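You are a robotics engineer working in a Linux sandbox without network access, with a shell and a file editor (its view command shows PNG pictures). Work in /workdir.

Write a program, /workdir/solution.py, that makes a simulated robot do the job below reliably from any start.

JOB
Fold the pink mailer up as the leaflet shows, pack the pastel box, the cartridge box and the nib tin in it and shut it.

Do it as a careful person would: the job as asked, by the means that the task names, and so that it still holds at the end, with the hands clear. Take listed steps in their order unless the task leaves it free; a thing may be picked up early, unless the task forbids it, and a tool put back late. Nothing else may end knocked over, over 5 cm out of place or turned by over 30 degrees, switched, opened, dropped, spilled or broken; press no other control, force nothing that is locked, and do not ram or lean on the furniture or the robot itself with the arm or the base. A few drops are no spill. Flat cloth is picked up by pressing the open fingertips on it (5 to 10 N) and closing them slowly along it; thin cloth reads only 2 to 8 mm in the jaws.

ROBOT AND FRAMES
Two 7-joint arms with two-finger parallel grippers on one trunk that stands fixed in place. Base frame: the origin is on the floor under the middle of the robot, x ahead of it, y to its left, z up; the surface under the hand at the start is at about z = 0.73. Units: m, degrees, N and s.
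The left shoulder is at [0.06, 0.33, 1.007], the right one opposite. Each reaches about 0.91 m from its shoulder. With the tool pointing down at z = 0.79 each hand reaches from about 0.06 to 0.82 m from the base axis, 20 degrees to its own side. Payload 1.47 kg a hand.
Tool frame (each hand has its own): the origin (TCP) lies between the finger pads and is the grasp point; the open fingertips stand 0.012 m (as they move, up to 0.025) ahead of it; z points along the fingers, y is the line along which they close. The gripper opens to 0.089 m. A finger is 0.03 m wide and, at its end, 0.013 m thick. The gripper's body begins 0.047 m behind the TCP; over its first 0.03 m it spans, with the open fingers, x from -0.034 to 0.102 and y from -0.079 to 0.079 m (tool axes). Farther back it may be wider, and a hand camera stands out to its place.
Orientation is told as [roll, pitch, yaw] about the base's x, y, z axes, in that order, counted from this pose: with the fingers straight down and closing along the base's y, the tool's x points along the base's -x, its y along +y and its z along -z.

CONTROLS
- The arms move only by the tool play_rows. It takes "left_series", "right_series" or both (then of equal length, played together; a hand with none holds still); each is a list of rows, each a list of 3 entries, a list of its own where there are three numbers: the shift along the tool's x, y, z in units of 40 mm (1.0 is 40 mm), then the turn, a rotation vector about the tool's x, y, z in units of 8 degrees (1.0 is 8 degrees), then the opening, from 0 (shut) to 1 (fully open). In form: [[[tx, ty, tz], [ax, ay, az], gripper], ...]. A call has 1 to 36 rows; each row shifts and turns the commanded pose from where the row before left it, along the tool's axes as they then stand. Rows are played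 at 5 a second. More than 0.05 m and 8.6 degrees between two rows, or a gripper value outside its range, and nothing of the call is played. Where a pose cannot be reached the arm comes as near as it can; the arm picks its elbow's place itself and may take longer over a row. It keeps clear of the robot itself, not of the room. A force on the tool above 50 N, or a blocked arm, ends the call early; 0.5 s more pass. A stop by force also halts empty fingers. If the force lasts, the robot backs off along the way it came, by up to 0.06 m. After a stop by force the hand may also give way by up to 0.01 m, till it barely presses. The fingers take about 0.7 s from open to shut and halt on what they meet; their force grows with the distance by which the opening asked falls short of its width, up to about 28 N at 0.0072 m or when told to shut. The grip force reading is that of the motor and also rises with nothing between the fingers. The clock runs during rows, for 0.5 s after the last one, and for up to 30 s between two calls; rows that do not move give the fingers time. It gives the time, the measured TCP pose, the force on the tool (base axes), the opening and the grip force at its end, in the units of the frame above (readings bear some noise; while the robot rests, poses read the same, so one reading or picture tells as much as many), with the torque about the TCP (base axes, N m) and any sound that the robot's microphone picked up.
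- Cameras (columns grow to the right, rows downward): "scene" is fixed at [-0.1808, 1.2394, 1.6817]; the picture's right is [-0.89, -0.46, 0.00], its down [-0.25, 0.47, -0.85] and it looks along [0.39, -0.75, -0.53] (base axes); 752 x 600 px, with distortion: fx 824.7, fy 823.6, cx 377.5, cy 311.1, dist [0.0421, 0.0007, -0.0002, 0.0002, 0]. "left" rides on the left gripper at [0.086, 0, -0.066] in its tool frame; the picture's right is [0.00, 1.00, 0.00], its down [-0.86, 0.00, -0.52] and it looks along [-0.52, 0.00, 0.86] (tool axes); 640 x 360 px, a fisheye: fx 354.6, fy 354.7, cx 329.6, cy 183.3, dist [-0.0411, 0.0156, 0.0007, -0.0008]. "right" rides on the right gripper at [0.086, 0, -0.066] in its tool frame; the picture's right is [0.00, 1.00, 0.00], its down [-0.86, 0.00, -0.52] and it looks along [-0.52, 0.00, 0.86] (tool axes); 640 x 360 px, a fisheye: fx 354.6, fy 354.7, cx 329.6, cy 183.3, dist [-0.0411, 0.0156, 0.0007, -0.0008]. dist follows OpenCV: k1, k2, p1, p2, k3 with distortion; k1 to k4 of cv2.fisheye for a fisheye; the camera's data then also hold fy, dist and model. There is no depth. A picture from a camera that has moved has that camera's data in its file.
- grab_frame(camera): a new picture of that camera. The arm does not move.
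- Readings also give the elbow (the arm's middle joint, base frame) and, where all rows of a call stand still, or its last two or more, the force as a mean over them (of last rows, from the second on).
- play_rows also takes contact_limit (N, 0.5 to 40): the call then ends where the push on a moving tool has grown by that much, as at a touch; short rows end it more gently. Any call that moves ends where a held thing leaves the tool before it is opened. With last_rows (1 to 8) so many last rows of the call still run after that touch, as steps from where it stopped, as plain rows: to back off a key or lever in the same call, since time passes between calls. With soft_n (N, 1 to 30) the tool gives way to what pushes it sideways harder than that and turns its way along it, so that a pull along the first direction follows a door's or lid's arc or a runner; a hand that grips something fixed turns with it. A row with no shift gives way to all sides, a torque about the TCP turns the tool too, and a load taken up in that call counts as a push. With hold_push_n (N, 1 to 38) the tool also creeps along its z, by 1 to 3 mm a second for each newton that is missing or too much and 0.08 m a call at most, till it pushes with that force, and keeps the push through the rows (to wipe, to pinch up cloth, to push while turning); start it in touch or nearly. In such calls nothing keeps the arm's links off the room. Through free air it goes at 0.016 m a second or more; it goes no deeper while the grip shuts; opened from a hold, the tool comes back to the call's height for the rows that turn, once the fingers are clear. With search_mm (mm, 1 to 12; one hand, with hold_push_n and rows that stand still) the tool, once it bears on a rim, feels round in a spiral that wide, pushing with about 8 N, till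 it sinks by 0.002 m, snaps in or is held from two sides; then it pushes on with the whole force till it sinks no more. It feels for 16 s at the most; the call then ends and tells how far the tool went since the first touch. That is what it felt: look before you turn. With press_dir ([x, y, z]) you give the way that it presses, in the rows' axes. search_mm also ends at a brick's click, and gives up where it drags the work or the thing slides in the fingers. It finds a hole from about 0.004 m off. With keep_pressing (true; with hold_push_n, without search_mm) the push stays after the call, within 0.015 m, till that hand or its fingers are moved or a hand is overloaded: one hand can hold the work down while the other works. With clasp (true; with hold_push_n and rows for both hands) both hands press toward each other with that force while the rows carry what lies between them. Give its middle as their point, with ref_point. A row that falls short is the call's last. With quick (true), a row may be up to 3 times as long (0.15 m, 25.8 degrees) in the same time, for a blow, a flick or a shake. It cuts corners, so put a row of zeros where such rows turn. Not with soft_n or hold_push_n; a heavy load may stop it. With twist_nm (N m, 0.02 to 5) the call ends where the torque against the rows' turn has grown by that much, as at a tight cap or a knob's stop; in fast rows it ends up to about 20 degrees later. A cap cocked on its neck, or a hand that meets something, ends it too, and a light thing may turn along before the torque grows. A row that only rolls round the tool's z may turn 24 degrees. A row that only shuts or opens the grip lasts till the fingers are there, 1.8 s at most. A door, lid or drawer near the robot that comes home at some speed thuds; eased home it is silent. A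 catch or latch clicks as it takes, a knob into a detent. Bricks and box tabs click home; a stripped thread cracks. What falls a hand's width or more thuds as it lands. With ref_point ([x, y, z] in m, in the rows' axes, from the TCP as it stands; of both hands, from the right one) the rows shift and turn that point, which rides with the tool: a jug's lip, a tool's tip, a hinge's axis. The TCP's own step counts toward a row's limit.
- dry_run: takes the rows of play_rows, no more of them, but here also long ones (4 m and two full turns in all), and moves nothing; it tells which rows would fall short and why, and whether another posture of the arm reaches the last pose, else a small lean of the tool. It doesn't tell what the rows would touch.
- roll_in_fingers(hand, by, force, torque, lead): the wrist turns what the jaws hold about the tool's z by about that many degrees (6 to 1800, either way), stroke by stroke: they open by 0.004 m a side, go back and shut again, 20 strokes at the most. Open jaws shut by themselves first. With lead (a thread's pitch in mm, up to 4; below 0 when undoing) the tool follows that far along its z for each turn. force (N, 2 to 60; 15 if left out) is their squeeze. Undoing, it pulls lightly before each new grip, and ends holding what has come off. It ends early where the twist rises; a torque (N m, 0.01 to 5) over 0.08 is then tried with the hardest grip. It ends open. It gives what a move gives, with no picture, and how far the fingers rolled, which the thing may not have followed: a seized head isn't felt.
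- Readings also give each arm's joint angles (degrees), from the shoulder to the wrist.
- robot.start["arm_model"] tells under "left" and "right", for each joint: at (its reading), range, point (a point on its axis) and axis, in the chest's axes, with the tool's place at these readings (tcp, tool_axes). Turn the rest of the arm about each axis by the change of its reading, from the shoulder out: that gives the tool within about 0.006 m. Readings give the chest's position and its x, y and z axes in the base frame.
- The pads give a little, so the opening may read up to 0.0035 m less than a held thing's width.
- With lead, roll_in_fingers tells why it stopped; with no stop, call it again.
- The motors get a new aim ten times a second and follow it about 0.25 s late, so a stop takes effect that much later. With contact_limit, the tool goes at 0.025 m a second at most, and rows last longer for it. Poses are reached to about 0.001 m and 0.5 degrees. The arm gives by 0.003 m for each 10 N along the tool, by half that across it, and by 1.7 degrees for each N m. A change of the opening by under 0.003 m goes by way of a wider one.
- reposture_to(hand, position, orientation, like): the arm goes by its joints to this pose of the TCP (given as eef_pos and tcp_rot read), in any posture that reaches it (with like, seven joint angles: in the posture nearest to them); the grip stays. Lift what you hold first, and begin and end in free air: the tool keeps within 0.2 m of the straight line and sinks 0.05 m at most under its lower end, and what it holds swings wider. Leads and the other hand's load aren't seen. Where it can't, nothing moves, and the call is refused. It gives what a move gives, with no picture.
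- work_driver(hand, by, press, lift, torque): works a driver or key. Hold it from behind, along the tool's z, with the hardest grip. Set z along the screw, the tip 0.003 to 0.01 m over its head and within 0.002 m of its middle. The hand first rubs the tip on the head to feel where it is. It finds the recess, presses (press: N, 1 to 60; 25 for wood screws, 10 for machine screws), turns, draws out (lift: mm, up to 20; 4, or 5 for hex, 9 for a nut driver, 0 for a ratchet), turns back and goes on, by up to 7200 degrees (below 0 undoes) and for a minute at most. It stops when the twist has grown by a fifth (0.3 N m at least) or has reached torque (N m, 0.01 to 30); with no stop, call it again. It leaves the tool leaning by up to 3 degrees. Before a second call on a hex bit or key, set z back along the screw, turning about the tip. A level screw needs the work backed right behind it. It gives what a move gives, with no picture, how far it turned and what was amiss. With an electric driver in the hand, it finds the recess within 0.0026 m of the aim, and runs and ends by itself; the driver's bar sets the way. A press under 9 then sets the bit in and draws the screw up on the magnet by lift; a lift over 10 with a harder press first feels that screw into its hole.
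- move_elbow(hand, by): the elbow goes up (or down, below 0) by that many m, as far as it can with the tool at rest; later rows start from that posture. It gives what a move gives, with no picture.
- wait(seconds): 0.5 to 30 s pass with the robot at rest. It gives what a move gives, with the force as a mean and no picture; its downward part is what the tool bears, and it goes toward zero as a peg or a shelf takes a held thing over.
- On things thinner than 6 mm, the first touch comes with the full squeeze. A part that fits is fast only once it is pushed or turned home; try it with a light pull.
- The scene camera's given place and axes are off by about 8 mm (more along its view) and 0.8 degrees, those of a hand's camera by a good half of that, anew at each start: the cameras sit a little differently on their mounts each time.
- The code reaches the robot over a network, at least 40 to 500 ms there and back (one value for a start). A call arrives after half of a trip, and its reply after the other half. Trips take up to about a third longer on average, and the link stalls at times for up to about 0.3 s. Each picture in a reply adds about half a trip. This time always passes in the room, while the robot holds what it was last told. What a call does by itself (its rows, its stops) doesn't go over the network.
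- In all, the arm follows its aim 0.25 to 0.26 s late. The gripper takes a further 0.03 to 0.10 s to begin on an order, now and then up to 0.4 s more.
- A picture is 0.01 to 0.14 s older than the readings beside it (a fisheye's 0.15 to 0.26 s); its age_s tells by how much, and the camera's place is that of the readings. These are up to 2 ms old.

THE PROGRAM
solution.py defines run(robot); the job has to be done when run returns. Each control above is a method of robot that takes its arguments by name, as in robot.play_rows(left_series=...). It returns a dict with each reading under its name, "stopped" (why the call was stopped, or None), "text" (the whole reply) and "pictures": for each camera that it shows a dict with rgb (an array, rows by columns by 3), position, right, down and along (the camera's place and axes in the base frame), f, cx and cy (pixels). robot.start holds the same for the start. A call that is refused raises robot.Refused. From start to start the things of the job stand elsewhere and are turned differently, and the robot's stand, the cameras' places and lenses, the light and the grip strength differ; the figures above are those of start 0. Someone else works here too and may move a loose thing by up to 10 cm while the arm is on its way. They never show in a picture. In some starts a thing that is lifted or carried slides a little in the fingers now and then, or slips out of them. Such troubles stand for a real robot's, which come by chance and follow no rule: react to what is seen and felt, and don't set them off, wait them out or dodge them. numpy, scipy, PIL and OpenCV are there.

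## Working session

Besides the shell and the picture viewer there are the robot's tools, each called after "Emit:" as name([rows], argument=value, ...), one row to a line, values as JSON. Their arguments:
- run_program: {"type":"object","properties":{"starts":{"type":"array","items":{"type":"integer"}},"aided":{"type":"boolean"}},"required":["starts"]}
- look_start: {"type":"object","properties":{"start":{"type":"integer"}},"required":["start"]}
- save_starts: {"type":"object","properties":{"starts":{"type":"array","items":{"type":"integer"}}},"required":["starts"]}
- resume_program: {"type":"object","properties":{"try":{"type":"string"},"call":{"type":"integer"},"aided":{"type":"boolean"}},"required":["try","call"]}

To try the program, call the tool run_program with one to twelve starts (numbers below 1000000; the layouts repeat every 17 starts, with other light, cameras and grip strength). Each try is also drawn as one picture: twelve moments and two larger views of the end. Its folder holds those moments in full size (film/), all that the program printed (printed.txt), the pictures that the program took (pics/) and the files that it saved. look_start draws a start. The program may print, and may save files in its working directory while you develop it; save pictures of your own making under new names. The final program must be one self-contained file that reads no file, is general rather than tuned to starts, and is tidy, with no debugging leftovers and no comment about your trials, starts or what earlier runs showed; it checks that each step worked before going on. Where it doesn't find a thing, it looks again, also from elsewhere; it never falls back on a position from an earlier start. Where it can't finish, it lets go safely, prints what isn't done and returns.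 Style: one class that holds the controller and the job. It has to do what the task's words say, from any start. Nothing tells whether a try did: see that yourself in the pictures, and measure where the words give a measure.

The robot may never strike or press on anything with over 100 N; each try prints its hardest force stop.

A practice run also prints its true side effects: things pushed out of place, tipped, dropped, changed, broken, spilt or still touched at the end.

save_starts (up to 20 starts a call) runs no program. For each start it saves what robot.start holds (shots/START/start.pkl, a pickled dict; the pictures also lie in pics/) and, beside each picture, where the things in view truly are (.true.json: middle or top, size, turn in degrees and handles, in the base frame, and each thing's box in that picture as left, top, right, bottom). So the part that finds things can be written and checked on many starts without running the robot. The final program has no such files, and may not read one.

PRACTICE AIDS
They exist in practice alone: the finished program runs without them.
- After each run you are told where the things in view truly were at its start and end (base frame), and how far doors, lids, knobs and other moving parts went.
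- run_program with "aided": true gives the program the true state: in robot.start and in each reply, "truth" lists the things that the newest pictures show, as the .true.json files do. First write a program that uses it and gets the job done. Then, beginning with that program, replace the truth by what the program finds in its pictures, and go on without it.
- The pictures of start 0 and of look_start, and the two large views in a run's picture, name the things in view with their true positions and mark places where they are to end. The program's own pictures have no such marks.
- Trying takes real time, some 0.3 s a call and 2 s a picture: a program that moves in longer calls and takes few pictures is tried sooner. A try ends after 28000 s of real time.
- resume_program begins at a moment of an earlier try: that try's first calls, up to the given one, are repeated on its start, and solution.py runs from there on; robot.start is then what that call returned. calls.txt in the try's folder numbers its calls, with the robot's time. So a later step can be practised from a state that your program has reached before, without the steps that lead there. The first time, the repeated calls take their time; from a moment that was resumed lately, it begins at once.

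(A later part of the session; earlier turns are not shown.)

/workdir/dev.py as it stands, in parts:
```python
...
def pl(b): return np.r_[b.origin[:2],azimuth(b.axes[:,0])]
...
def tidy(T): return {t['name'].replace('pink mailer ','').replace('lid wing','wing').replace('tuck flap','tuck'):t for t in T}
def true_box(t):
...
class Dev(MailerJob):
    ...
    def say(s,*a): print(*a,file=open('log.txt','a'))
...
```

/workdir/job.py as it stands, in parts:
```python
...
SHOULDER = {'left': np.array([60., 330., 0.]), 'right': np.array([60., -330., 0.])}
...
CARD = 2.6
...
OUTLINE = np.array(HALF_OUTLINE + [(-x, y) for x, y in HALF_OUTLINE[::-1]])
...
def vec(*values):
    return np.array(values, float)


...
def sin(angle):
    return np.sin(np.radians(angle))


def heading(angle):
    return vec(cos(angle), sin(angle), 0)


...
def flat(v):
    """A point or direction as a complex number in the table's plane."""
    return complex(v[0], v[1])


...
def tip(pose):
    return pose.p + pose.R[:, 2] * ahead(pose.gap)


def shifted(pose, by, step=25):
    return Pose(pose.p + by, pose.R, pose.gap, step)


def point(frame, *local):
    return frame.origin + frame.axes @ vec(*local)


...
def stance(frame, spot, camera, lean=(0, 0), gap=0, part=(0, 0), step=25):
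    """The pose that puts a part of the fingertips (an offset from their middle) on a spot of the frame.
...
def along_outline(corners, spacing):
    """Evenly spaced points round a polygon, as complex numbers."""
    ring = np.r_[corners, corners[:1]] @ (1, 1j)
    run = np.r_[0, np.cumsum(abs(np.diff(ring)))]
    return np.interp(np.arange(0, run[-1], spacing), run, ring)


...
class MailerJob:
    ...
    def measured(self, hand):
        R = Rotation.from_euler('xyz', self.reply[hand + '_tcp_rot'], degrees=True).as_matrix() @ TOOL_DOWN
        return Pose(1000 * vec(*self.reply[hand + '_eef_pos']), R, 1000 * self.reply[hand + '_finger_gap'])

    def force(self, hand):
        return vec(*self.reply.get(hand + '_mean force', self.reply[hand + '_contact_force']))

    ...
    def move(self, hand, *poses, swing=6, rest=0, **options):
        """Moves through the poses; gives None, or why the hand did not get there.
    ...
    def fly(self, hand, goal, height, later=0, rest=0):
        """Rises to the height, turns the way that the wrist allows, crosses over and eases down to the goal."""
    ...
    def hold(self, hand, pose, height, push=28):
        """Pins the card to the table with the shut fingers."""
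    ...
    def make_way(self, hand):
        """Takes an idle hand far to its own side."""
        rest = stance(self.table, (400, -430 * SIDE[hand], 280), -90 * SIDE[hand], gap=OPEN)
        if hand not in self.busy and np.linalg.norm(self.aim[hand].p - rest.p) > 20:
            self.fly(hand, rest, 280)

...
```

```bash
cd /workdir; for s in 3 5 16; do echo == $s; grep -v "circle:" runs/122_start$s/log.txt | grep -v THING | sed -e 's/q=\[.*el=[0-9]*//' -e 's/err=\[[^]]*\]//' -e 's/gap=[0-9.]*//' | cut -c1-130 ; done
```

```text
== 3
SEE 12 r calibrate:549<survey:568 [602.1 -87.3 135.3] err [-0.3 -0.4  0.3] q=0.97/0.3 
TRUE 11 [0.602, -0.087, 0.732] 135.0 [0.73, 0.735] None
TRUE 12 [0.602, -0.087, 0.733] 135.0 [0.73, 0.735] None
CORNER (775.490692624232-197.8982805797625j) 332.0
MARK surveyed call 13 t 26.9 wall 44
  14 r t=30 fly:379<make_way:601 tip=[-97.9 386.7 279.5]  F=[-0.1  0.3  0. ]   oF=[-0.1  0.3  0.1]
  15 l t=33 fly:379<hold:389 tip=[-4.7 11.2 95. ]  F=[ 0.5  0.1 -0.9]   oF=[-0.1  0.2  0.4]
TRUE [607.8 -78.  132.4] [0.73, 0.735] None
  17 l t=36 hold:390<free_blank:770 tip=[-55.2  20.9  10.8]  F=[ 8.4  2.2 15.5]   oF=[ 0.2 -0.9 -0.1]
  18 l t=37 hold:396<free_blank:770 tip=[-54.6  20.8  10.8]  F=[-0.4  0.6  9. ]   oF=[ 0.9  0.2 -0.5]
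TRUE [613.8 -76.8 130.9] [0.73, 0.734] None
  20 l t=39 hold:396<free_blank:770 tip=[-55.9  20.7  10.8]  F=[ 7.9  3.3 25.5]   oF=[ 1.  -0.7  1.3]
  21 l t=40 hold:396<free_blank:770 tip=[-56.8  21.1  10.4]  F=[ 0.1  0.4 14. ]   oF=[ 0.2 -0.4 -0.4]
TRUE [617.1 -78.9 131. ] [0.73, 0.733] None
  23 l t=41 hold:396<free_blank:770 tip=[-61.1  20.4  10.2]  F=[-3.8  0.4 17.3]   oF=[ 0.3 -1.8  0.3]
!  24 left hold:396<free_blank:770 stopped in row 4 (left hand): the arm was blocked; the commanded pose is now the measured one
  24 l t=43 hold:396<free_blank:770 tip=[-63.9  19.8  11.2]  F=[-0.6  0.4  1.3]   oF=[-1.8 -0.3  0.4]
TRUE [622.1 -82.8 131.1] [0.73, 0.734] None
  26 l t=45 hold:396<free_blank:770 tip=[-65.   20.2  11.1]  F=[-1.2 -0.1  6.1]   oF=[1.1 0.8 0.3]
  27 r t=49 fly:379<free_blank:772 tip=[-157.7   -0.2   20.6]  F=[-0.7  0.3  0.7]   oF=[-1.   2.3  6.8]
TRUE [628.7 -87.1 131.9] [0.73, 0.734] None
  29 r t=52 free_blank:773 tip=[-191.1  -34.    20.8]  F=[ 0.  -0.2 -0.1]   oF=[ 4.3  2.4 12.1]
  30 r t=55 free_blank:780 tip=[-193.6  -36.6   19.6]  F=[0.  0.2 0.1]   oF=[ 3.9  2.1 11.8]
TRUE [634.5 -89.1 132.2] [0.73, 0.734] ([0.876, -0.223, 0.863], -92.0, 0)
  32 r t=58 free_blank:780 tip=[-196.5  -39.8   20.6]  F=[-0.   0.1 -0.1]   oF=[ 3.3  2.3 11.4]
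  33 r t=60 free_blank:780 tip=[-199.7  -42.2   20.7]  F=[ 0.  -0.1 -0.1]   oF=[ 3.3  2.  11.3]
TRUE [637.9 -90.5 132.4] [0.73, 0.734] ([0.88, -0.224, 0.863], -92.0, 0)
  35 l t=63 free_blank:780 tip=[-63.   24.4  11.4]  F=[ 1.9  2.  10. ]   oF=[-0.1  0.1  0. ]
  36 l t=66 free_blank:780 tip=[-60.5  27.2  10.8]  F=[0.2 1.9 8.9]   oF=[ 0.1  0.  -0.1]
TRUE [640.1 -88.4 132.1] [0.73, 0.734] ([0.882, -0.223, 0.863], -92.0, 0)
  38 l t=68 free_blank:780 tip=[-58.1  28.5  11.1]  F=[-1.4  1.   8.7]   oF=[ 0.  -0.2 -0. ]
  39 l t=71 free_blank:780 tip=[-55.   29.4  10.9]  F=[-1.4 -0.4  8.3]   oF=[0.2 0.  0. ]
TRUE [640.5 -84.8 132.1] [0.73, 0.735] ([0.882, -0.22, 0.863], -92.0, 0)
  41 l t=73 free_blank:780 tip=[-52.2  32.   10.9]  F=[-0.7 -2.   8.8]   oF=[-0.2 -0.1  0. ]
  42 l t=76 free_blank:780 tip=[-49.2  34.1  10.9]  F=[-0.6 -1.9  8.7]   oF=[-0.  -0.  -0.1]
TRUE [638.  -84.  132.5] [0.73, 0.735] ([0.881, -0.219, 0.863], -92.0, 0)
  44 r t=78 free_blank:781 tip=[-158.     0.4  140.5]  F=[ 1.1 -0.6  0.2]   oF=[-0.8 -1.1  8.3]
  45 l t=81 let_go:915<free_blank:782 tip=[ 6.4 26.6 93.1]  F=[ 0.1  0.4 -0.4]   oF=[ 1.2 -0.1  0.4]
TRUE [638.3 -82.  132.2] [0.73, 0.735] None
TRUE 57 [0.64, -0.077, 0.732] 132.0 [0.73, 0.735] None
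TRUE 58 [0.64, -0.077, 0.733] 132.0 [0.73, 0.735] None
== 5
SEE 12 r calibrate:549<survey:568 [ 652.8 -181.2 -119.4] err [-0.6  1.2 -0.1] q=0.99/0.4 
TRUE 11 [0.652, -0.181, 0.733] -119.0 [0.73, 0.735] None
TRUE 12 [0.652, -0.181, 0.733] -119.0 [0.73, 0.735] None
CORNER (896.5304008901277-255.34260807835477j) 432.0
MARK surveyed call 13 t 27.3 wall 40
  14 r t=30 fly:379<make_way:601 tip=[ 340.6 -100.1  281.5]  F=[ 0.6 -0.1 -0.2]   oF=[-0.1 -0.1  0.1]
  15 l t=34 fly:379<hold:389 tip=[ 24.8 -45.2  83.5]  F=[-0.   0.4 -0.4]   oF=[ 0.1 -0.3  0.1]
TRUE [ 648.  -179.  -119.1] [0.73, 0.735] None
  17 l t=37 hold:390<free_blank:770 tip=[55.4 19.7 14.1]  F=[-0.5 -7.3 11.3]   oF=[0.7 0.3 0.7]
  18 l t=39 hold:396<free_blank:770 tip=[55.1 19.7 13.9]  F=[ 0.2 -0.9  9.6]   oF=[-0.9  0.3  0.2]
TRUE [ 648.9 -182.5 -118.6] [0.73, 0.734] None
  20 l t=40 hold:396<free_blank:770 tip=[54.2 19.8 14.2]  F=[ 1.6  1.2 12.3]   oF=[0.2 0.1 0.1]
  21 l t=42 hold:396<free_blank:770 tip=[54.3 21.3 13.4]  F=[-1.8 -9.6 23.8]   oF=[ 0.9 -0.8  0.5]
TRUE [ 652.2 -188.  -119.2] [0.73, 0.733] None
  23 l t=43 hold:396<free_blank:770 tip=[54.5 21.1 13.3]  F=[ -6.  -14.4  30.4]   oF=[ 0.3  0.6 -0.2]
!  24 right fly:379<free_blank:772 stopped in row 18 (left hand): the force on the tool passed its limit at 50 N (the readings are
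  24 r t=48 fly:379<free_blank:772 tip=[-20.6 190.3  21.8]  F=[ 0.7  0.6 -0.3]   oF=[ 1.3 -0.1  0.9]
TRUE [ 653.7 -191.4 -119.8] [0.73, 0.735] None
  26 r t=51 free_blank:773 tip=[-45.6 232.1  20.4]  F=[ 0.6 -1.   1.6]   oF=[-0.6 -1.9  3.7]
  27 r t=54 free_blank:780 tip=[-48.  235.7  19.5]  F=[ 0.4 -0.2  0.4]   oF=[-0.4 -1.1  3.4]
TRUE [ 665.6 -206.5 -117.3] [0.73, 0.735] ([0.972, -0.169, 0.863], -84.0, 0)
  29 r t=57 free_blank:780 tip=[-49.  239.3  20.3]  F=[ 0.2 -0.2  0.6]   oF=[-0.7 -1.2  3.6]
  30 r t=60 free_blank:780 tip=[-51.6 242.6  20.2]  F=[ 0.1 -0.3  0.6]   oF=[-0.6 -1.5  4. ]
TRUE [ 673.  -218.4 -115.5] [0.73, 0.734] ([0.977, -0.172, 0.863], -83.0, 0)
  32 l t=62 free_blank:780 tip=[56.1 16.8 14.4]  F=[-0.8 -1.5  3.7]   oF=[0.1 0.2 0.1]
  33 l t=65 free_blank:780 tip=[58.7 13.6 14.5]  F=[-1.  -1.4  3.6]   oF=[-0.2 -0.1  0. ]
TRUE [ 674.5 -229.  -114.2] [0.73, 0.735] ([0.978, -0.177, 0.863], -82.0, 0)
  35 l t=68 free_blank:780 tip=[60.1 10.2 14.6]  F=[-0.7 -1.1  3.2]   oF=[ 0.  -0.1 -0. ]
  36 l t=71 free_blank:780 tip=[61.6  6.  14.7]  F=[-0.6 -1.4  3.5]   oF=[ 0.1 -0.3 -0.1]
TRUE [ 675.9 -239.  -113.2] [0.73, 0.735] ([0.979, -0.183, 0.863], -81.0, 0)
  38 l t=74 free_blank:780 tip=[63.3  3.2 14.8]  F=[-0.9 -1.4  3.6]   oF=[-0.1  0.1 -0. ]
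  39 l t=76 free_blank:780 tip=[65.8 -0.7 14.6]  F=[-0.8 -1.5  3.6]   oF=[-0.2 -0.  -0. ]
TRUE [ 676.7 -248.3 -112.1] [0.73, 0.735] ([0.979, -0.187, 0.863], -80.0, 0)
  41 r t=79 free_blank:781 tip=[-22.4 191.2 140.3]  F=[ 0.9 -0.  -1.5]   oF=[-1.3 -4.5  6.4]
  42 l t=81 let_go:915<free_blank:782 tip=[ 36.1 -67.3  80.9]  F=[-0.6  0.6 -0.5]   oF=[-0.2  0.5 -0.1]
TRUE [ 678.4 -252.  -111.8] [0.73, 0.735] ([0.98, -0.189, 0.863], -80.0, 0)
TRUE 54 [0.678, -0.252, 0.733] -111.0 [0.73, 0.735] None
TRUE 55 [0.678, -0.252, 0.733] -111.0 [0.73, 0.735] None
== 16
SEE 12 r calibrate:549<survey:568 [ 565.2 -213.8   47.3] err [-0.   0.3 -0.2] q=0.98/0.3 
TRUE 11 [0.565, -0.213, 0.733] 47.0 [0.73, 0.735] ([0.813, -0.191, 0.863], -90.0, 0)
TRUE 12 [0.565, -0.214, 0.732] 47.0 [0.73, 0.735] ([0.813, -0.191, 0.863], -90.0, 0)
CORNER (733.4635230283684-95.67724302296119j) 232.0
MARK surveyed call 13 t 31.9 wall 47
  14 l t=35 fly:379<make_way:601 tip=[358.6 557.8 281.4]  F=[-0.   0.8  0.1]   oF=[-0.   0.1  0.1]
  15 r t=38 fly:379<hold:389 tip=[ 42.    7.8 103.7]  F=[-0.  -0.7  0. ]   oF=[0.1 0.1 0.4]
TRUE [ 567.1 -221.2   47. ] [0.73, 0.735] None
  17 r t=42 hold:390<free_blank:770 tip=[53.6 20.2  5.7]  F=[0.3 1.1 3.4]   oF=[-0.6 -0.4  0.2]
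  18 r t=44 hold:396<free_blank:770 tip=[56.2 18.8  5.3]  F=[-5.5  3.  25.6]   oF=[-1.1 -0.4 -0.4]
TRUE [ 568.3 -222.3   48. ] [0.73, 0.733] None
  20 r t=46 hold:396<free_blank:770 tip=[54.6 20.1  5.4]  F=[-3.9  3.8 29. ]   oF=[ 0.2 -0.1 -0.5]
  21 r t=48 hold:396<free_blank:770 tip=[54.6 19.9  5.3]  F=[-0.7  1.4 20.1]   oF=[ 0.1 -0.4 -0.3]
TRUE [ 566.9 -221.5   48.7] [0.73, 0.733] None
  23 r t=50 hold:396<free_blank:770 tip=[54.4 19.9  4.5]  F=[-5.3  3.  27.3]   oF=[ 0.2 -0.1  0.8]
  24 r t=52 hold:396<free_blank:770 tip=[54.8 19.7  4.5]  F=[-5.5  3.9 29.9]   oF=[0.6 0.8 0. ]
TRUE [ 567.9 -221.1   49.1] [0.73, 0.733] None
!  26 left fly:379<free_blank:772 stopped in row 21 (left hand): the force on the tool passed its limit at 53 N (the readings are 
  26 l t=58 fly:379<free_blank:772 tip=[169.1   1.   57.8]  F=[-2.9  6.4  8.4]   oF=[ 3.4 -5.   0.2]
!  27 left free_blank:773 stopped in row 8 (left hand): the force on the tool passed its limit at 54 N (the readings are from afte
  27 l t=60 free_blank:773 tip=[186.4 -22.9  48.8]  F=[ 6.1  6.9 19.7]   oF=[-3.4 -1.5 12.1]
TRUE [ 570.  -232.    50.7] [0.73, 0.734] ([0.812, -0.195, 0.863], -90.0, 0)
  29 l t=64 free_blank:780 tip=[188.1 -19.3  53. ]  F=[0.3 3.3 5.2]   oF=[-0.1 -0.9  6. ]
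  30 l t=67 free_blank:780 tip=[189.4 -21.1  53.2]  F=[0.3 4.7 6.2]   oF=[ 0.3 -1.8  6. ]
TRUE [ 565.8 -237.2   51.8] [0.73, 0.734] ([0.808, -0.196, 0.863], -89.0, 0)
  32 l t=70 free_blank:780 tip=[192.3 -24.8  52.5]  F=[1.9 3.6 6.2]   oF=[-1.4 -0.3  7.5]
  33 l t=73 free_blank:780 tip=[194.9 -27.8  52.5]  F=[1.3 3.1 5.8]   oF=[-1.6 -0.8  7.2]
TRUE [ 562.2 -242.6   52.9] [0.73, 0.735] ([0.803, -0.197, 0.863], -88.0, 0)
  35 l t=77 free_blank:780 tip=[197.3 -30.7  52.4]  F=[-0.1  3.1  6.1]   oF=[-1.8 -0.1  7.6]
  36 l t=79 free_blank:780 tip=[200.2 -33.2  51.7]  F=[0.1 2.6 4.8]   oF=[-1.2  0.4  6.9]
TRUE [ 569.2 -242.6   52.2] [0.73, 0.734] ([0.811, -0.198, 0.863], -88.0, 0)
  38 l t=84 free_blank:780 tip=[203.8 -37.8  51.4]  F=[0.  1.9 3.4]   oF=[-1.4  0.5  7.1]
  39 l t=87 free_blank:780 tip=[206.6 -41.9  50.7]  F=[-0.4  0.7  0.9]   oF=[-1.6  0.9  7. ]
TRUE [ 578.8 -240.9   51.2] [0.73, 0.734] ([0.821, -0.198, 0.863], -89.0, 0)
  41 r t=91 free_blank:780 tip=[47.9 10.4  3.6]  F=[-1.3  1.5  6.5]   oF=[-0.1 -0.   0.2]
  42 r t=94 free_blank:780 tip=[44.7 13.8  3.5]  F=[-1.3  1.8  6.3]   oF=[ 0.1 -0.3 -0. ]
TRUE [ 580.4 -240.1   51.3] [0.73, 0.734] ([0.822, -0.196, 0.863], -89.0, 0)
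  44 r t=98 free_blank:780 tip=[42.7 16.2  3.6]  F=[-1.1  1.5  6.2]   oF=[0.  0.1 0. ]
  45 r t=101 free_blank:780 tip=[39.5 19.   3.6]  F=[-0.2  0.9  5.8]   oF=[ 0.  -0.2 -0.1]
TRUE [ 584.4 -241.1   51.3] [0.73, 0.735] ([0.826, -0.195, 0.863], -89.0, 0)
  47 l t=104 free_blank:781 tip=[159.    5.7 142.9]  F=[1.1 0.3 0.1]   oF=[-0.5  2.2  7.2]
  48 r t=107 let_go:915<free_blank:782 tip=[38.4 17.4 92.2]  F=[ -3.9   0.6 -13.8]   oF=[ 3.6 -0.5 14.2]
TRUE [ 587.4 -244.3   51.4] [0.73, 0.735] None
TRUE 60 [0.589, -0.251, 0.733] 51.0 [0.73, 0.735] None
TRUE 61 [0.589, -0.251, 0.733] 51.0 [0.73, 0.735] None
```

```bash
cd /workdir; cat > t3.py <<'E'
from dev import *
class T(Dev):
    def tell(s,tag=''):
        t=tidy(s.robot.grab_frame(camera='scene')['truth'])
        if 'mailer leaflet' not in t: t.update(tidy(s.robot.grab_frame(camera='right')['truth']))
        b=true_box(t); l=t.get('mailer leaflet'); c=None; ov=None
        if b:
            s.box=b; rim=flat(b.origin)+flat(b.axes[:,0])*along_outline(OUTLINE,3); c=rim[rim.real.argmax()]
            if l: ov=(((rim-1000*flat(l['centre']))/flat(heading(l['yaw']+90))).real+96.5).max().round(1)
        s.say('TRUE t=%.0f'%s.reply['time'],b and pl(b),t.get('pink mailer',{}).get('foot_top_z'),l and (l['centre'][:2],l['yaw']),'overlap',ov,'L',tip(s.measured('left')),s.force('left'),'R',tip(s.measured('right')),s.force('right'))
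        return c
    def test(s):
        s.box=true_box(tidy(s.robot.start['truth']))
        hand='right'; s.make_way(hand); corner=s.tell()
        spots=[flat(point(s.box,x,y,0)) for x,y in ((0,150),(35,150),(-35,150),(115,0),(-115,0),(175,0),(-175,0),(0,-76),(55,-76),(-55,-76))]
        spot=min(spots,key=lambda p:abs(p.imag-corner.imag)+0.5*p.real)
        reach=flat(SHOULDER['left'])-spot; lean=np.clip((abs(reach)-660)/4,0,30)*reach/abs(reach)
        s.hold('left',stance(s.table,(spot.real,spot.imag,CARD+15*sin(abs(lean))),np.angle(-reach,True),(lean.real,lean.imag),10),120,30)
        s.move('left',s.aim['left'],rest=8,hold_push_n=36,keep_pressing=True)
        corner=s.tell()
        def finger(x,step): return stance(s.table,(corner.real+x,corner.imag,20),0,(-32,-22),step=step)
        s.fly(hand,finger(-80,25),150); s.move(hand,finger(-50,10)); s.move(hand,finger(0,3),contact_limit=6); s.tell()
        x0=tip(s.measured(hand))[0]
        for k in range(20):
            push=-s.force(hand)[0]
            s.move(hand,shifted(s.aim[hand],vec(np.clip((16-push)/2,-2,5),0,0),2),rest=12)
            if k%2: s.tell()
            if tip(s.measured(hand))[0]>x0+45: break
        s.tell()
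E
```

```text
(no output)
```

Emit:
run_program(starts=[3,5,16], aided=true)

```text
start 3: the program ran to its end; ended at 61 s after 31 calls; force stops 1, the hardest at 50 N; side effects: none; picture: runs/123_start3/film.png
truly, at the start (base frame, m): pink mailer middle [0.592, -0.103, 0.732], turned 139.0 degrees; pastel box middle [0.47, 0.104, 0.739], turned -73.0 degrees; pink mailer inside top [0.59, -0.106, 0.734], turned 139.0 degrees; cartridge box middle [0.673, -0.003, 0.738], turned 89.0 degrees; nib tin middle [0.614, 0.153, 0.738], turned 45.0 degrees; pink mailer lid middle [0.493, -0.218, 0.732], turned to 0.0 degrees (shut 90.0, open 0.0); pink mailer right lid wing middle [0.42, -0.154, 0.732], turned to 0.2 degrees (shut 90.0, open 0.0); pink mailer tuck flap middle [0.446, -0.272, 0.732], turned to 0.1 degrees (shut 90.0, open 0.0); pink mailer back wall middle [0.542, -0.161, 0.732], turned to 0.8 degrees (shut 90.0, open 0.0); pink mailer right back ear middle [0.463, -0.091, 0.732], turned to 0.1 degrees (shut 90.0, open 0.0); pink mailer left lid wing middle [0.566, -0.281, 0.732], turned to 0.3 degrees (shut 90.0, open 0.0); pink mailer left back ear middle [0.623, -0.23, 0.732], turned to 0.2 degrees (shut 90.0, open 0.0); yellow art marker cap middle [0.428, 0.186, 0.74], turned 102.0 degrees; blue art marker cap middle [0.407, 0.236, 0.74], turned 102.0 degrees; pink mailer right outer wall middle [0.505, -0.027, 0.733], turned to -0.1 degrees (shut 90.0, open 0.0); teal art marker cap middle [0.52, 0.189, 0.74], turned 82.0 degrees
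truly, at the end (base frame, m): pink mailer middle [0.609, -0.075, 0.733], turned 132.0 degrees; pastel box middle [0.461, 0.126, 0.739], turned -68.0 degrees; pink mailer inside top [0.606, -0.077, 0.734], turned 132.0 degrees; cartridge box middle [0.696, 0.017, 0.738], turned 106.0 degrees; nib tin middle [0.614, 0.153, 0.738], turned 45.0 degrees; pink mailer lid middle [0.496, -0.175, 0.731], turned to 0.1 degrees (shut 90.0, open 0.0); pink mailer tuck flap middle [0.443, -0.223, 0.732], turned to 0.4 degrees (shut 90.0, open 0.0); pink mailer right lid wing middle [0.432, -0.103, 0.732], turned to 0.7 degrees (shut 90.0, open 0.0); mailer leaflet middle [0.853, -0.212, 0.863], turned -90.0 degrees; pink mailer back wall middle [0.552, -0.126, 0.732], turned to 1.0 degrees (shut 90.0, open 0.0); pink mailer left lid wing middle [0.561, -0.248, 0.732], turned to 0.3 degrees (shut 90.0, open 0.0); pink mailer left inner wall middle [0.727, -0.207, 0.733], turned to 0.7 degrees (shut 90.0, open 0.0); pink mailer left wall top middle [0.707, -0.184, 0.732], turned to 0.5 degrees (shut 90.0, open 0.0); pink mailer left outer wall middle [0.687, -0.161, 0.732], turned to -0.1 degrees (shut 90.0, open 0.0); pink mailer right back ear middle [0.483, -0.045, 0.732], turned to 0.4 degrees (shut 90.0, open 0.0); pink mailer left back ear middle [0.624, -0.204, 0.732], turned to 0.3 degrees (shut 90.0, open 0.0)
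truly, parts that move: pink mailer lid turns from 90 (shut) to 0 (open) degrees: 0 at the start, 0 to 0.2 on the way, 0.1 at the end; pink mailer right lid wing turns from 90 (shut) to 0 (open) degrees: 0.2 at the start, 0.2 to 0.7 on the way, 0.7 at the end; pink mailer tuck flap turns from 90 (shut) to 0 (open) degrees: 0.1 at the start, 0.1 to 0.5 on the way, 0.4 at the end; pink mailer back wall turns from 90 (shut) to 0 (open) degrees: 0.8 at the start, 0.8 to 1.1 on the way, 1 at the end; pink mailer right back ear turns from 90 (shut) to 0 (open) degrees: 0.1 at the start, 0.1 to 0.4 on the way, 0.4 at the end; pink mailer left lid wing turns from 90 (shut) to 0 (open) degrees: 0.3 at the start, 0.3 to 0.3 on the way, 0.3 at the end; pink mailer left back ear turns from 90 (shut) to 0 (open) degrees: 0.2 at the start, 0.2 to 0.3 on the way, 0.3 at the end; pink mailer right outer wall turns from 90 (shut) to 0 (open) degrees: -0.1 at the start, -0.1 to -0.1 on the way, -0.1 at the end

start 5: the program ran to its end; ended at 70 s after 34 calls; force stops 1, the hardest at 50 N; side effects: none; picture: runs/123_start5/film.png
truly, at the start (base frame, m): pink mailer middle [0.637, -0.206, 0.733], turned -112.0 degrees; pastel box middle [0.519, 0.044, 0.739], turned 146.0 degrees; pink mailer inside top [0.641, -0.208, 0.734], turned -112.0 degrees; cartridge box middle [0.692, 0.157, 0.738], turned 72.0 degrees; nib tin middle [0.61, 0.038, 0.738], turned 89.0 degrees; yellow art marker cap middle [0.528, 0.236, 0.74], turned 102.0 degrees; blue art marker cap middle [0.507, 0.286, 0.74], turned 102.0 degrees; pink mailer right front ear middle [0.527, -0.276, 0.732], turned to 1.0 degrees (shut 90.0, open 0.0); red art marker cap middle [0.517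, 0.347, 0.74], turned 87.0 degrees; teal art marker cap middle [0.62, 0.239, 0.74], turned 82.0 degrees; pink mailer front wall middle [0.566, -0.178, 0.733], turned to 0.1 degrees (shut 90.0, open 0.0); pink art marker cap middle [0.506, 0.392, 0.74], turned 103.0 degrees; orange art marker cap middle [0.636, 0.291, 0.74], turned 89.0 degrees; pink mailer right outer wall middle [0.593, -0.314, 0.732], turned to 0.9 degrees (shut 90.0, open 0.0); pink mailer right wall top middle [0.581, -0.342, 0.732], turned to 0.1 degrees (shut 90.0, open 0.0); pink mailer right inner wall middle [0.57, -0.37, 0.732], turned to 0.1 degrees (shut 90.0, open 0.0)
truly, at the end (base frame, m): pink mailer middle [0.691, -0.255, 0.733], turned -113.0 degrees; pastel box middle [0.519, 0.044, 0.739], turned 146.0 degrees; pink mailer inside top [0.695, -0.256, 0.734], turned -113.0 degrees; cartridge box middle [0.692, 0.157, 0.738], turned 72.0 degrees; nib tin middle [0.61, 0.038, 0.738], turned 89.0 degrees; pink mailer tuck flap middle [0.896, -0.342, 0.733], turned to 1.4 degrees (shut 90.0, open 0.0); pink mailer left lid wing middle [0.869, -0.225, 0.733], turned to -2.6 degrees (shut 90.0, open 0.0); pink mailer lid middle [0.831, -0.314, 0.733], turned to 0.0 degrees (shut 90.0, open 0.0); pink mailer front wall middle [0.621, -0.225, 0.733], turned to 0.0 degrees (shut 90.0, open 0.0); pink mailer right front ear middle [0.581, -0.323, 0.732], turned to 1.0 degrees (shut 90.0, open 0.0); mailer leaflet middle [0.994, -0.194, 0.863], turned -80.0 degrees; pink mailer back wall middle [0.762, -0.285, 0.733], turned to -0.1 degrees (shut 90.0, open 0.0); pink mailer left back ear middle [0.802, -0.186, 0.734], turned to -0.1 degrees (shut 90.0, open 0.0); pink mailer left front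 ear middle [0.664, -0.128, 0.735], turned to 0.2 degrees (shut 90.0, open 0.0); pink mailer right lid wing middle [0.793, -0.403, 0.732], turned to 1.0 degrees (shut 90.0, open 0.0); pink mailer right outer wall middle [0.646, -0.361, 0.731], turned to 0.9 degrees (shut 90.0, open 0.0)
truly, parts that move: pink mailer right front ear turns from 90 (shut) to 0 (open) degrees: 1 at the start, 0.9 to 1.4 on the way, 1 at the end; pink mailer front wall turns from 90 (shut) to 0 (open) degrees: 0.1 at the start, -0.2 to 0.6 on the way, 0 at the end; pink mailer right outer wall turns from 90 (shut) to 0 (open) degrees: 0.9 at the start, 0.1 to 0.9 on the way, 0.9 at the end; pink mailer right wall top turns from 90 (shut) to 0 (open) degrees: 0.1 at the start, 0.1 to 0.1 on the way, 0.1 at the end; pink mailer right inner wall turns from 90 (shut) to 0 (open) degrees: 0.1 at the start, 0 to 0.2 on the way, 0.1 at the end; pink mailer left front ear turns from 90 (shut) to 0 (open) degrees: -0.1 at the start, -0.2 to 0.8 on the way, 0.2 at the end; pink mailer back wall turns from 90 (shut) to 0 (open) degrees: -0.1 at the start, -0.1 to 1 on the way, -0.1 at the end; pink mailer right back ear turns from 90 (shut) to 0 (open) degrees: 1.1 at the start, 0.8 to 1.1 on the way, 0.8 at the end

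start 16: the program ran to its end; ended at 115 s after 46 calls; force stops 0; side effects: post box leaflet is still touched; picture: runs/123_start16/film.png
truly, at the start (base frame, m): pink mailer middle [0.555, -0.184, 0.733], turned 45.0 degrees; pastel box middle [0.329, 0.118, 0.739], turned 135.0 degrees; pink mailer inside top [0.552, -0.181, 0.734], turned 45.0 degrees; cartridge box middle [0.324, -0.17, 0.738], turned 38.0 degrees; nib tin middle [0.509, 0.168, 0.738], turned 154.0 degrees; pink mailer left wall top middle [0.452, -0.288, 0.733], turned to -0.1 degrees (shut 90.0, open 0.0); pink mailer left inner wall middle [0.43, -0.31, 0.733], turned to 0.2 degrees (shut 90.0, open 0.0); pink mailer left outer wall middle [0.473, -0.266, 0.733], turned to -0.1 degrees (shut 90.0, open 0.0); pink mailer left front ear middle [0.534, -0.312, 0.735], turned to -0.1 degrees (shut 90.0, open 0.0); teal art marker cap middle [0.42, 0.239, 0.74], turned 82.0 degrees; pink mailer left back ear middle [0.427, -0.207, 0.732], turned to 0.4 degrees (shut 90.0, open 0.0); yellow art marker cap middle [0.328, 0.236, 0.74], turned 102.0 degrees; orange art marker cap middle [0.436, 0.291, 0.74], turned 89.0 degrees; pink mailer front wall middle [0.609, -0.237, 0.735], turned to -0.1 degrees (shut 90.0, open 0.0); pink mailer left lid wing middle [0.379, -0.146, 0.732], turned to 0.6 degrees (shut 90.0, open 0.0); album spacer middle [0.414, -0.495, 0.747], turned -90.0 degrees
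truly, at the end (base frame, m): pink mailer middle [0.608, -0.22, 0.733], turned 46.0 degrees; pastel box middle [0.329, 0.118, 0.739], turned 135.0 degrees; pink mailer inside top [0.605, -0.218, 0.734], turned 46.0 degrees; cartridge box middle [0.316, -0.176, 0.738], turned 35.0 degrees; nib tin middle [0.509, 0.168, 0.738], turned 154.0 degrees; pink mailer tuck flap middle [0.449, -0.064, 0.732], turned to 0.0 degrees (shut 90.0, open 0.0); pink mailer right inner wall middle [0.732, -0.094, 0.733], turned to 0.5 degrees (shut 90.0, open 0.0); pink mailer right wall top middle [0.711, -0.116, 0.733], turned to 0.5 degrees (shut 90.0, open 0.0); pink mailer lid middle [0.5, -0.114, 0.731], turned to 0.1 degrees (shut 90.0, open 0.0); pink mailer right outer wall middle [0.689, -0.138, 0.733], turned to 0.0 degrees (shut 90.0, open 0.0); pink mailer left lid wing middle [0.432, -0.183, 0.732], turned to 0.6 degrees (shut 90.0, open 0.0); pink mailer right front ear middle [0.736, -0.197, 0.733], turned to -2.0 degrees (shut 90.0, open 0.0); pink mailer right back ear middle [0.629, -0.092, 0.732], turned to 0.5 degrees (shut 90.0, open 0.0); pink mailer right lid wing middle [0.567, -0.045, 0.732], turned to 0.6 degrees (shut 90.0, open 0.0); pink mailer back wall middle [0.553, -0.167, 0.732], turned to 1.1 degrees (shut 90.0, open 0.0); mailer leaflet middle [0.854, -0.181, 0.863], turned -90.0 degrees
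truly, parts that move: pink mailer left wall top turns from 90 (shut) to 0 (open) degrees: -0.1 at the start, -0.1 to -0.1 on the way, -0.1 at the end; pink mailer left inner wall turns from 90 (shut) to 0 (open) degrees: 0.2 at the start, 0.2 to 0.2 on the way, 0.2 at the end; pink mailer left outer wall turns from 90 (shut) to 0 (open) degrees: -0.1 at the start, -0.2 to -0 on the way, -0.2 at the end; pink mailer left front ear turns from 90 (shut) to 0 (open) degrees: -0.1 at the start, -0.1 to -0.1 on the way, -0.1 at the end; pink mailer left back ear turns from 90 (shut) to 0 (open) degrees: 0.4 at the start, 0.4 to 0.5 on the way, 0.5 at the end; pink mailer front wall turns from 90 (shut) to 0 (open) degrees: -0.1 at the start, -0.1 to -0.1 on the way, -0.1 at the end; pink mailer left lid wing turns from 90 (shut) to 0 (open) degrees: 0.6 at the start, 0.4 to 0.6 on the way, 0.6 at the end; pink mailer lid turns from 90 (shut) to 0 (open) degrees: 0.2 at the start, 0 to 0.3 on the way, 0.1 at the end
```

```bash
cd /workdir; for s in 3 5 16; do echo == $s; grep -v "^  " runs/123_start$s/log.txt | cut -c1-220 ; done
```

```text
== 3
TRUE t=4 [595. -99. 138.] [0.73, 0.735] None overlap None L [ 451.7  208.4 1018.1] [-0.1  0.2  0.4] R [ 399.1 -430.5 1009.9] [ 0.  -0.  -0.4]
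TRUE t=17 [598.6 -95.5 136.8] [0.73, 0.735] None overlap None L [ 470.3 -188.   732.5] [-7.6  8.1 35. ] R [ 398.7 -430.1 1010.3] [ 0.1  0.1 -0.1]
!  12 right fly:379 the left wrist leant on something, up to 14 N stopped in row 15 (left hand): the force on the tool passed its limit at 50 N (the readings are from after the stop); the commanded pose is now the measur
!  13 right  the left wrist leant on something, up to 4 N stopped in row 1 (right hand): the arm was blocked (hand on the other arm); the commanded pose is now the measured one
!  14 right  the right wrist leant on something, up to 5 N stopped in row 11 (left hand): the arm was blocked (hand on something outside); the commanded pose is now the measured one
TRUE t=25 [600.9 -94.  136.1] [0.73, 0.735] ([0.853, -0.213], -90.0) overlap 20.2 L [ 472.2 -189.1  733.4] [0.5 0.2 0. ] R [ 713.8 -203.3  826.3] [ 0.   0.1 -0.2]
TRUE t=32 [603.  -88.4 134.8] [0.73, 0.735] ([0.853, -0.213], -90.0) overlap 19.8 L [ 472.2 -188.6  733.4] [-0.1  0.1  0.3] R [ 723.  -203.3  826.8] [ 0.1 -0.  -0.1]
TRUE t=39 [606.2 -82.8 133.2] [0.73, 0.735] ([0.853, -0.213], -90.0) overlap 19.8 L [ 472.2 -188.6  733.3] [-0.1 -0.1  0.4] R [ 732.8 -203.4  826.8] [0.  0.  0.1]
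TRUE t=46 [608.8 -78.3 131.9] [0.73, 0.735] ([0.853, -0.213], -90.0) overlap 19.6 L [ 472.3 -188.7  733.5] [-0.  -0.2  0.3] R [ 742.6 -203.1  826.7] [ 0.  0. -0.]
TRUE t=54 [609.1 -76.4 131.9] [0.73, 0.735] ([0.853, -0.212], -90.0) overlap 19.9 L [ 472.3 -188.7  733.4] [-0.1 -0.1  0.5] R [ 752.2 -203.7  827.1] [ 0.   0.1 -0.2]
TRUE t=61 [609.4 -74.9 131.7] [0.73, 0.735] ([0.853, -0.212], -90.0) overlap 19.7 L [ 472.3 -188.7  733.4] [ 0.1 -0.   0.5] R [ 762.3 -203.5  827. ] [ 0.1  0.2 -0. ]
TRUE t=61 [609.4 -74.9 131.7] [0.73, 0.735] ([0.853, -0.212], -90.0) overlap 19.7 L [ 472.3 -188.7  733.4] [ 0.1 -0.   0.5] R [ 762.3 -203.5  827. ] [ 0.1  0.2 -0. ]
== 5
TRUE t=4 [ 643. -199. -115.] [0.73, 0.735] None overlap None L [ 428.8  173.8 1012.6] [0.1 0.1 0. ] R [ 400.4 -429.9 1010.3] [-0.  -0.5  0.1]
TRUE t=22 [ 645.8 -204.6 -121.1] [0.73, 0.734] None overlap None L [ 550.4 -215.7  737.5] [-8.3  8.6 33.6] R [ 399.7 -429.4 1010.9] [ 0.  -0.  -0.1]
!  17 right  stopped in row 10 (left hand): the force on the tool passed its limit at 50 N (the readings are from after the stop); the commanded pose is now the measured one
TRUE t=31 [ 647.4 -208.7 -122.5] [0.73, 0.735] ([0.955, -0.19], -87.0) overlap 24.2 L [ 551.6 -215.6  738.4] [-0.9  1.6  3.9] R [ 860.4 -272.4  749.6] [0.2 0.6 0.9]
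TRUE t=39 [ 654.6 -227.  -119.6] [0.73, 0.735] ([0.961, -0.195], -85.0) overlap 25.7 L [ 552.1 -215.8  738.4] [-1.5  1.9  6. ] R [ 868.9 -273.3  748. ] [-0.6 -0.2  0.7]
TRUE t=47 [ 663.8 -236.2 -117.6] [0.73, 0.736] ([0.969, -0.196], -84.0) overlap 27.4 L [ 552.2 -216.6  736.8] [-0.1 -0.  -0.1] R [ 879.5 -273.   748.5] [-0.3  0.1  0.3]
TRUE t=54 [ 673.3 -243.7 -115.8] [0.73, 0.736] ([0.978, -0.196], -82.0) overlap 26.5 L [ 552.2 -216.7  736.8] [-0.  -0.1  0.2] R [ 889.3 -273.5  747.9] [-0.6  0.   0.7]
TRUE t=62 [ 682.2 -250.2 -114.3] [0.73, 0.735] ([0.986, -0.195], -81.0) overlap 26.9 L [ 552.2 -216.7  736.8] [ 0.  -0.2 -0.1] R [ 898.9 -273.6  748.2] [-0.   0.1  0.3]
TRUE t=70 [ 691.1 -254.9 -112.8] [0.73, 0.736] ([0.994, -0.194], -80.0) overlap 27.2 L [ 552.2 -216.7  736.8] [0.1 0.1 0. ] R [ 907.7 -273.7  747.5] [-0.2 -0.1  0.3]
TRUE t=70 [ 691.1 -254.9 -112.8] [0.73, 0.736] ([0.994, -0.194], -80.0) overlap 27.2 L [ 552.2 -216.7  736.8] [0.1 0.1 0. ] R [ 907.7 -273.7  747.5] [-0.2 -0.1  0.3]
== 16
TRUE t=4 [ 559. -192.   47.] [0.73, 0.735] None overlap None L [ 439.2  145.4 1023.6] [ 0.  -0.3  0.1] R [ 398.9 -430.9 1010.3] [-0.5  0.1  0.1]
TRUE t=20 [ 562.9 -202.4   47.1] [0.73, 0.735] None overlap None L [450.9 -90.7 732.4] [-6.9  6.7 35.3] R [ 398.2 -430.5 1010.9] [-0.1  0.1 -0.2]
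!  12 right fly:379 the left wrist leant on something, up to 17 N stopped in row 15 (left hand): the arm was blocked (hand on something outside); the commanded pose is now the measured one
!  14 right  stopped in row 16 (right hand): the force on the tool changed by as much as was asked; the commanded pose now lies on the row's line, as far along as the tool got
TRUE t=34 [ 571.6 -206.2   46.7] [0.73, 0.735] ([0.819, -0.186], -92.0) overlap 15.9 L [451.9 -90.9 733.2] [-0.5  1.3  2.7] R [722.1 -82.3 750.9] [ 0.7 -0.8  0.4]
TRUE t=42 [ 582.2 -210.2   47.4] [0.73, 0.735] ([0.827, -0.186], -92.0) overlap 17.2 L [452.2 -91.1 733.3] [-0.1  0.3  0.7] R [731.8 -83.4 750.6] [-0.4  0.   0.7]
TRUE t=51 [ 591.3 -208.5   46.2] [0.73, 0.735] ([0.837, -0.186], -93.0) overlap 17.2 L [452.2 -91.1 733.3] [0.1 0.2 0.6] R [742.6 -83.3 750.1] [-0.6  0.2  0.9]
TRUE t=59 [ 597.1 -207.9   45.3] [0.73, 0.735] ([0.843, -0.186], -93.0) overlap 18.9 L [452.1 -91.1 733.3] [0.1 0.2 0.5] R [750.8 -83.1 750.7] [-3.5 -0.4  2.8]
TRUE t=68 [ 609.2 -217.7   47.8] [0.73, 0.735] ([0.854, -0.182], -90.0) overlap 19.6 L [451.9 -91.1 733.4] [0.  0.1 0.1] R [758.  -83.1 750.8] [-12.3  -3.6   6.3]
TRUE t=75 [ 609.  -218.2   47.4] [0.73, 0.735] ([0.854, -0.182], -90.0) overlap 20.1 L [451.8 -91.2 733.4] [0.1 0.  0.1] R [758.1 -82.8 750.9] [-17.   -4.5   7.2]
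TRUE t=83 [ 608.8 -218.6   47. ] [0.73, 0.735] ([0.854, -0.182], -90.0) overlap 20.8 L [451.9 -91.2 733.4] [0.  0.2 0.2] R [758.  -82.6 750.9] [-14.5  -2.9   6.1]
TRUE t=90 [ 608.2 -218.8   46.4] [0.73, 0.735] ([0.854, -0.182], -90.0) overlap 21.5 L [451.8 -91.2 733.4] [-0.1  0.1 -0.1] R [758.  -82.4 751.2] [-17.   -3.7   7.2]
TRUE t=98 [ 607.8 -218.6   45.9] [0.73, 0.735] ([0.854, -0.182], -90.0) overlap 22.1 L [451.8 -91.2 733.4] [-0.   0.1 -0.1] R [758.  -82.3 751.2] [-17.2  -3.2   7.1]
TRUE t=106 [ 608.1 -219.    45.6] [0.73, 0.735] ([0.854, -0.181], -90.0) overlap 23.0 L [451.8 -91.2 733.4] [-0.1 -0.1  0.1] R [758.  -82.1 751.2] [-17.1  -3.1   7.2]
TRUE t=114 [ 608.1 -220.    45.6] [0.73, 0.735] ([0.854, -0.181], -90.0) overlap 23.0 L [451.9 -91.2 733.4] [-0.1 -0.1  0.1] R [758.  -82.  751.2] [-14.9  -2.2   6.3]
TRUE t=114 [ 608.1 -220.    45.6] [0.73, 0.735] ([0.854, -0.181], -90.0) overlap 23.0 L [451.9 -91.2 733.4] [-0.1 -0.1  0.1] R [758.  -82.  751.2] [-14.9  -2.2   6.3]
```

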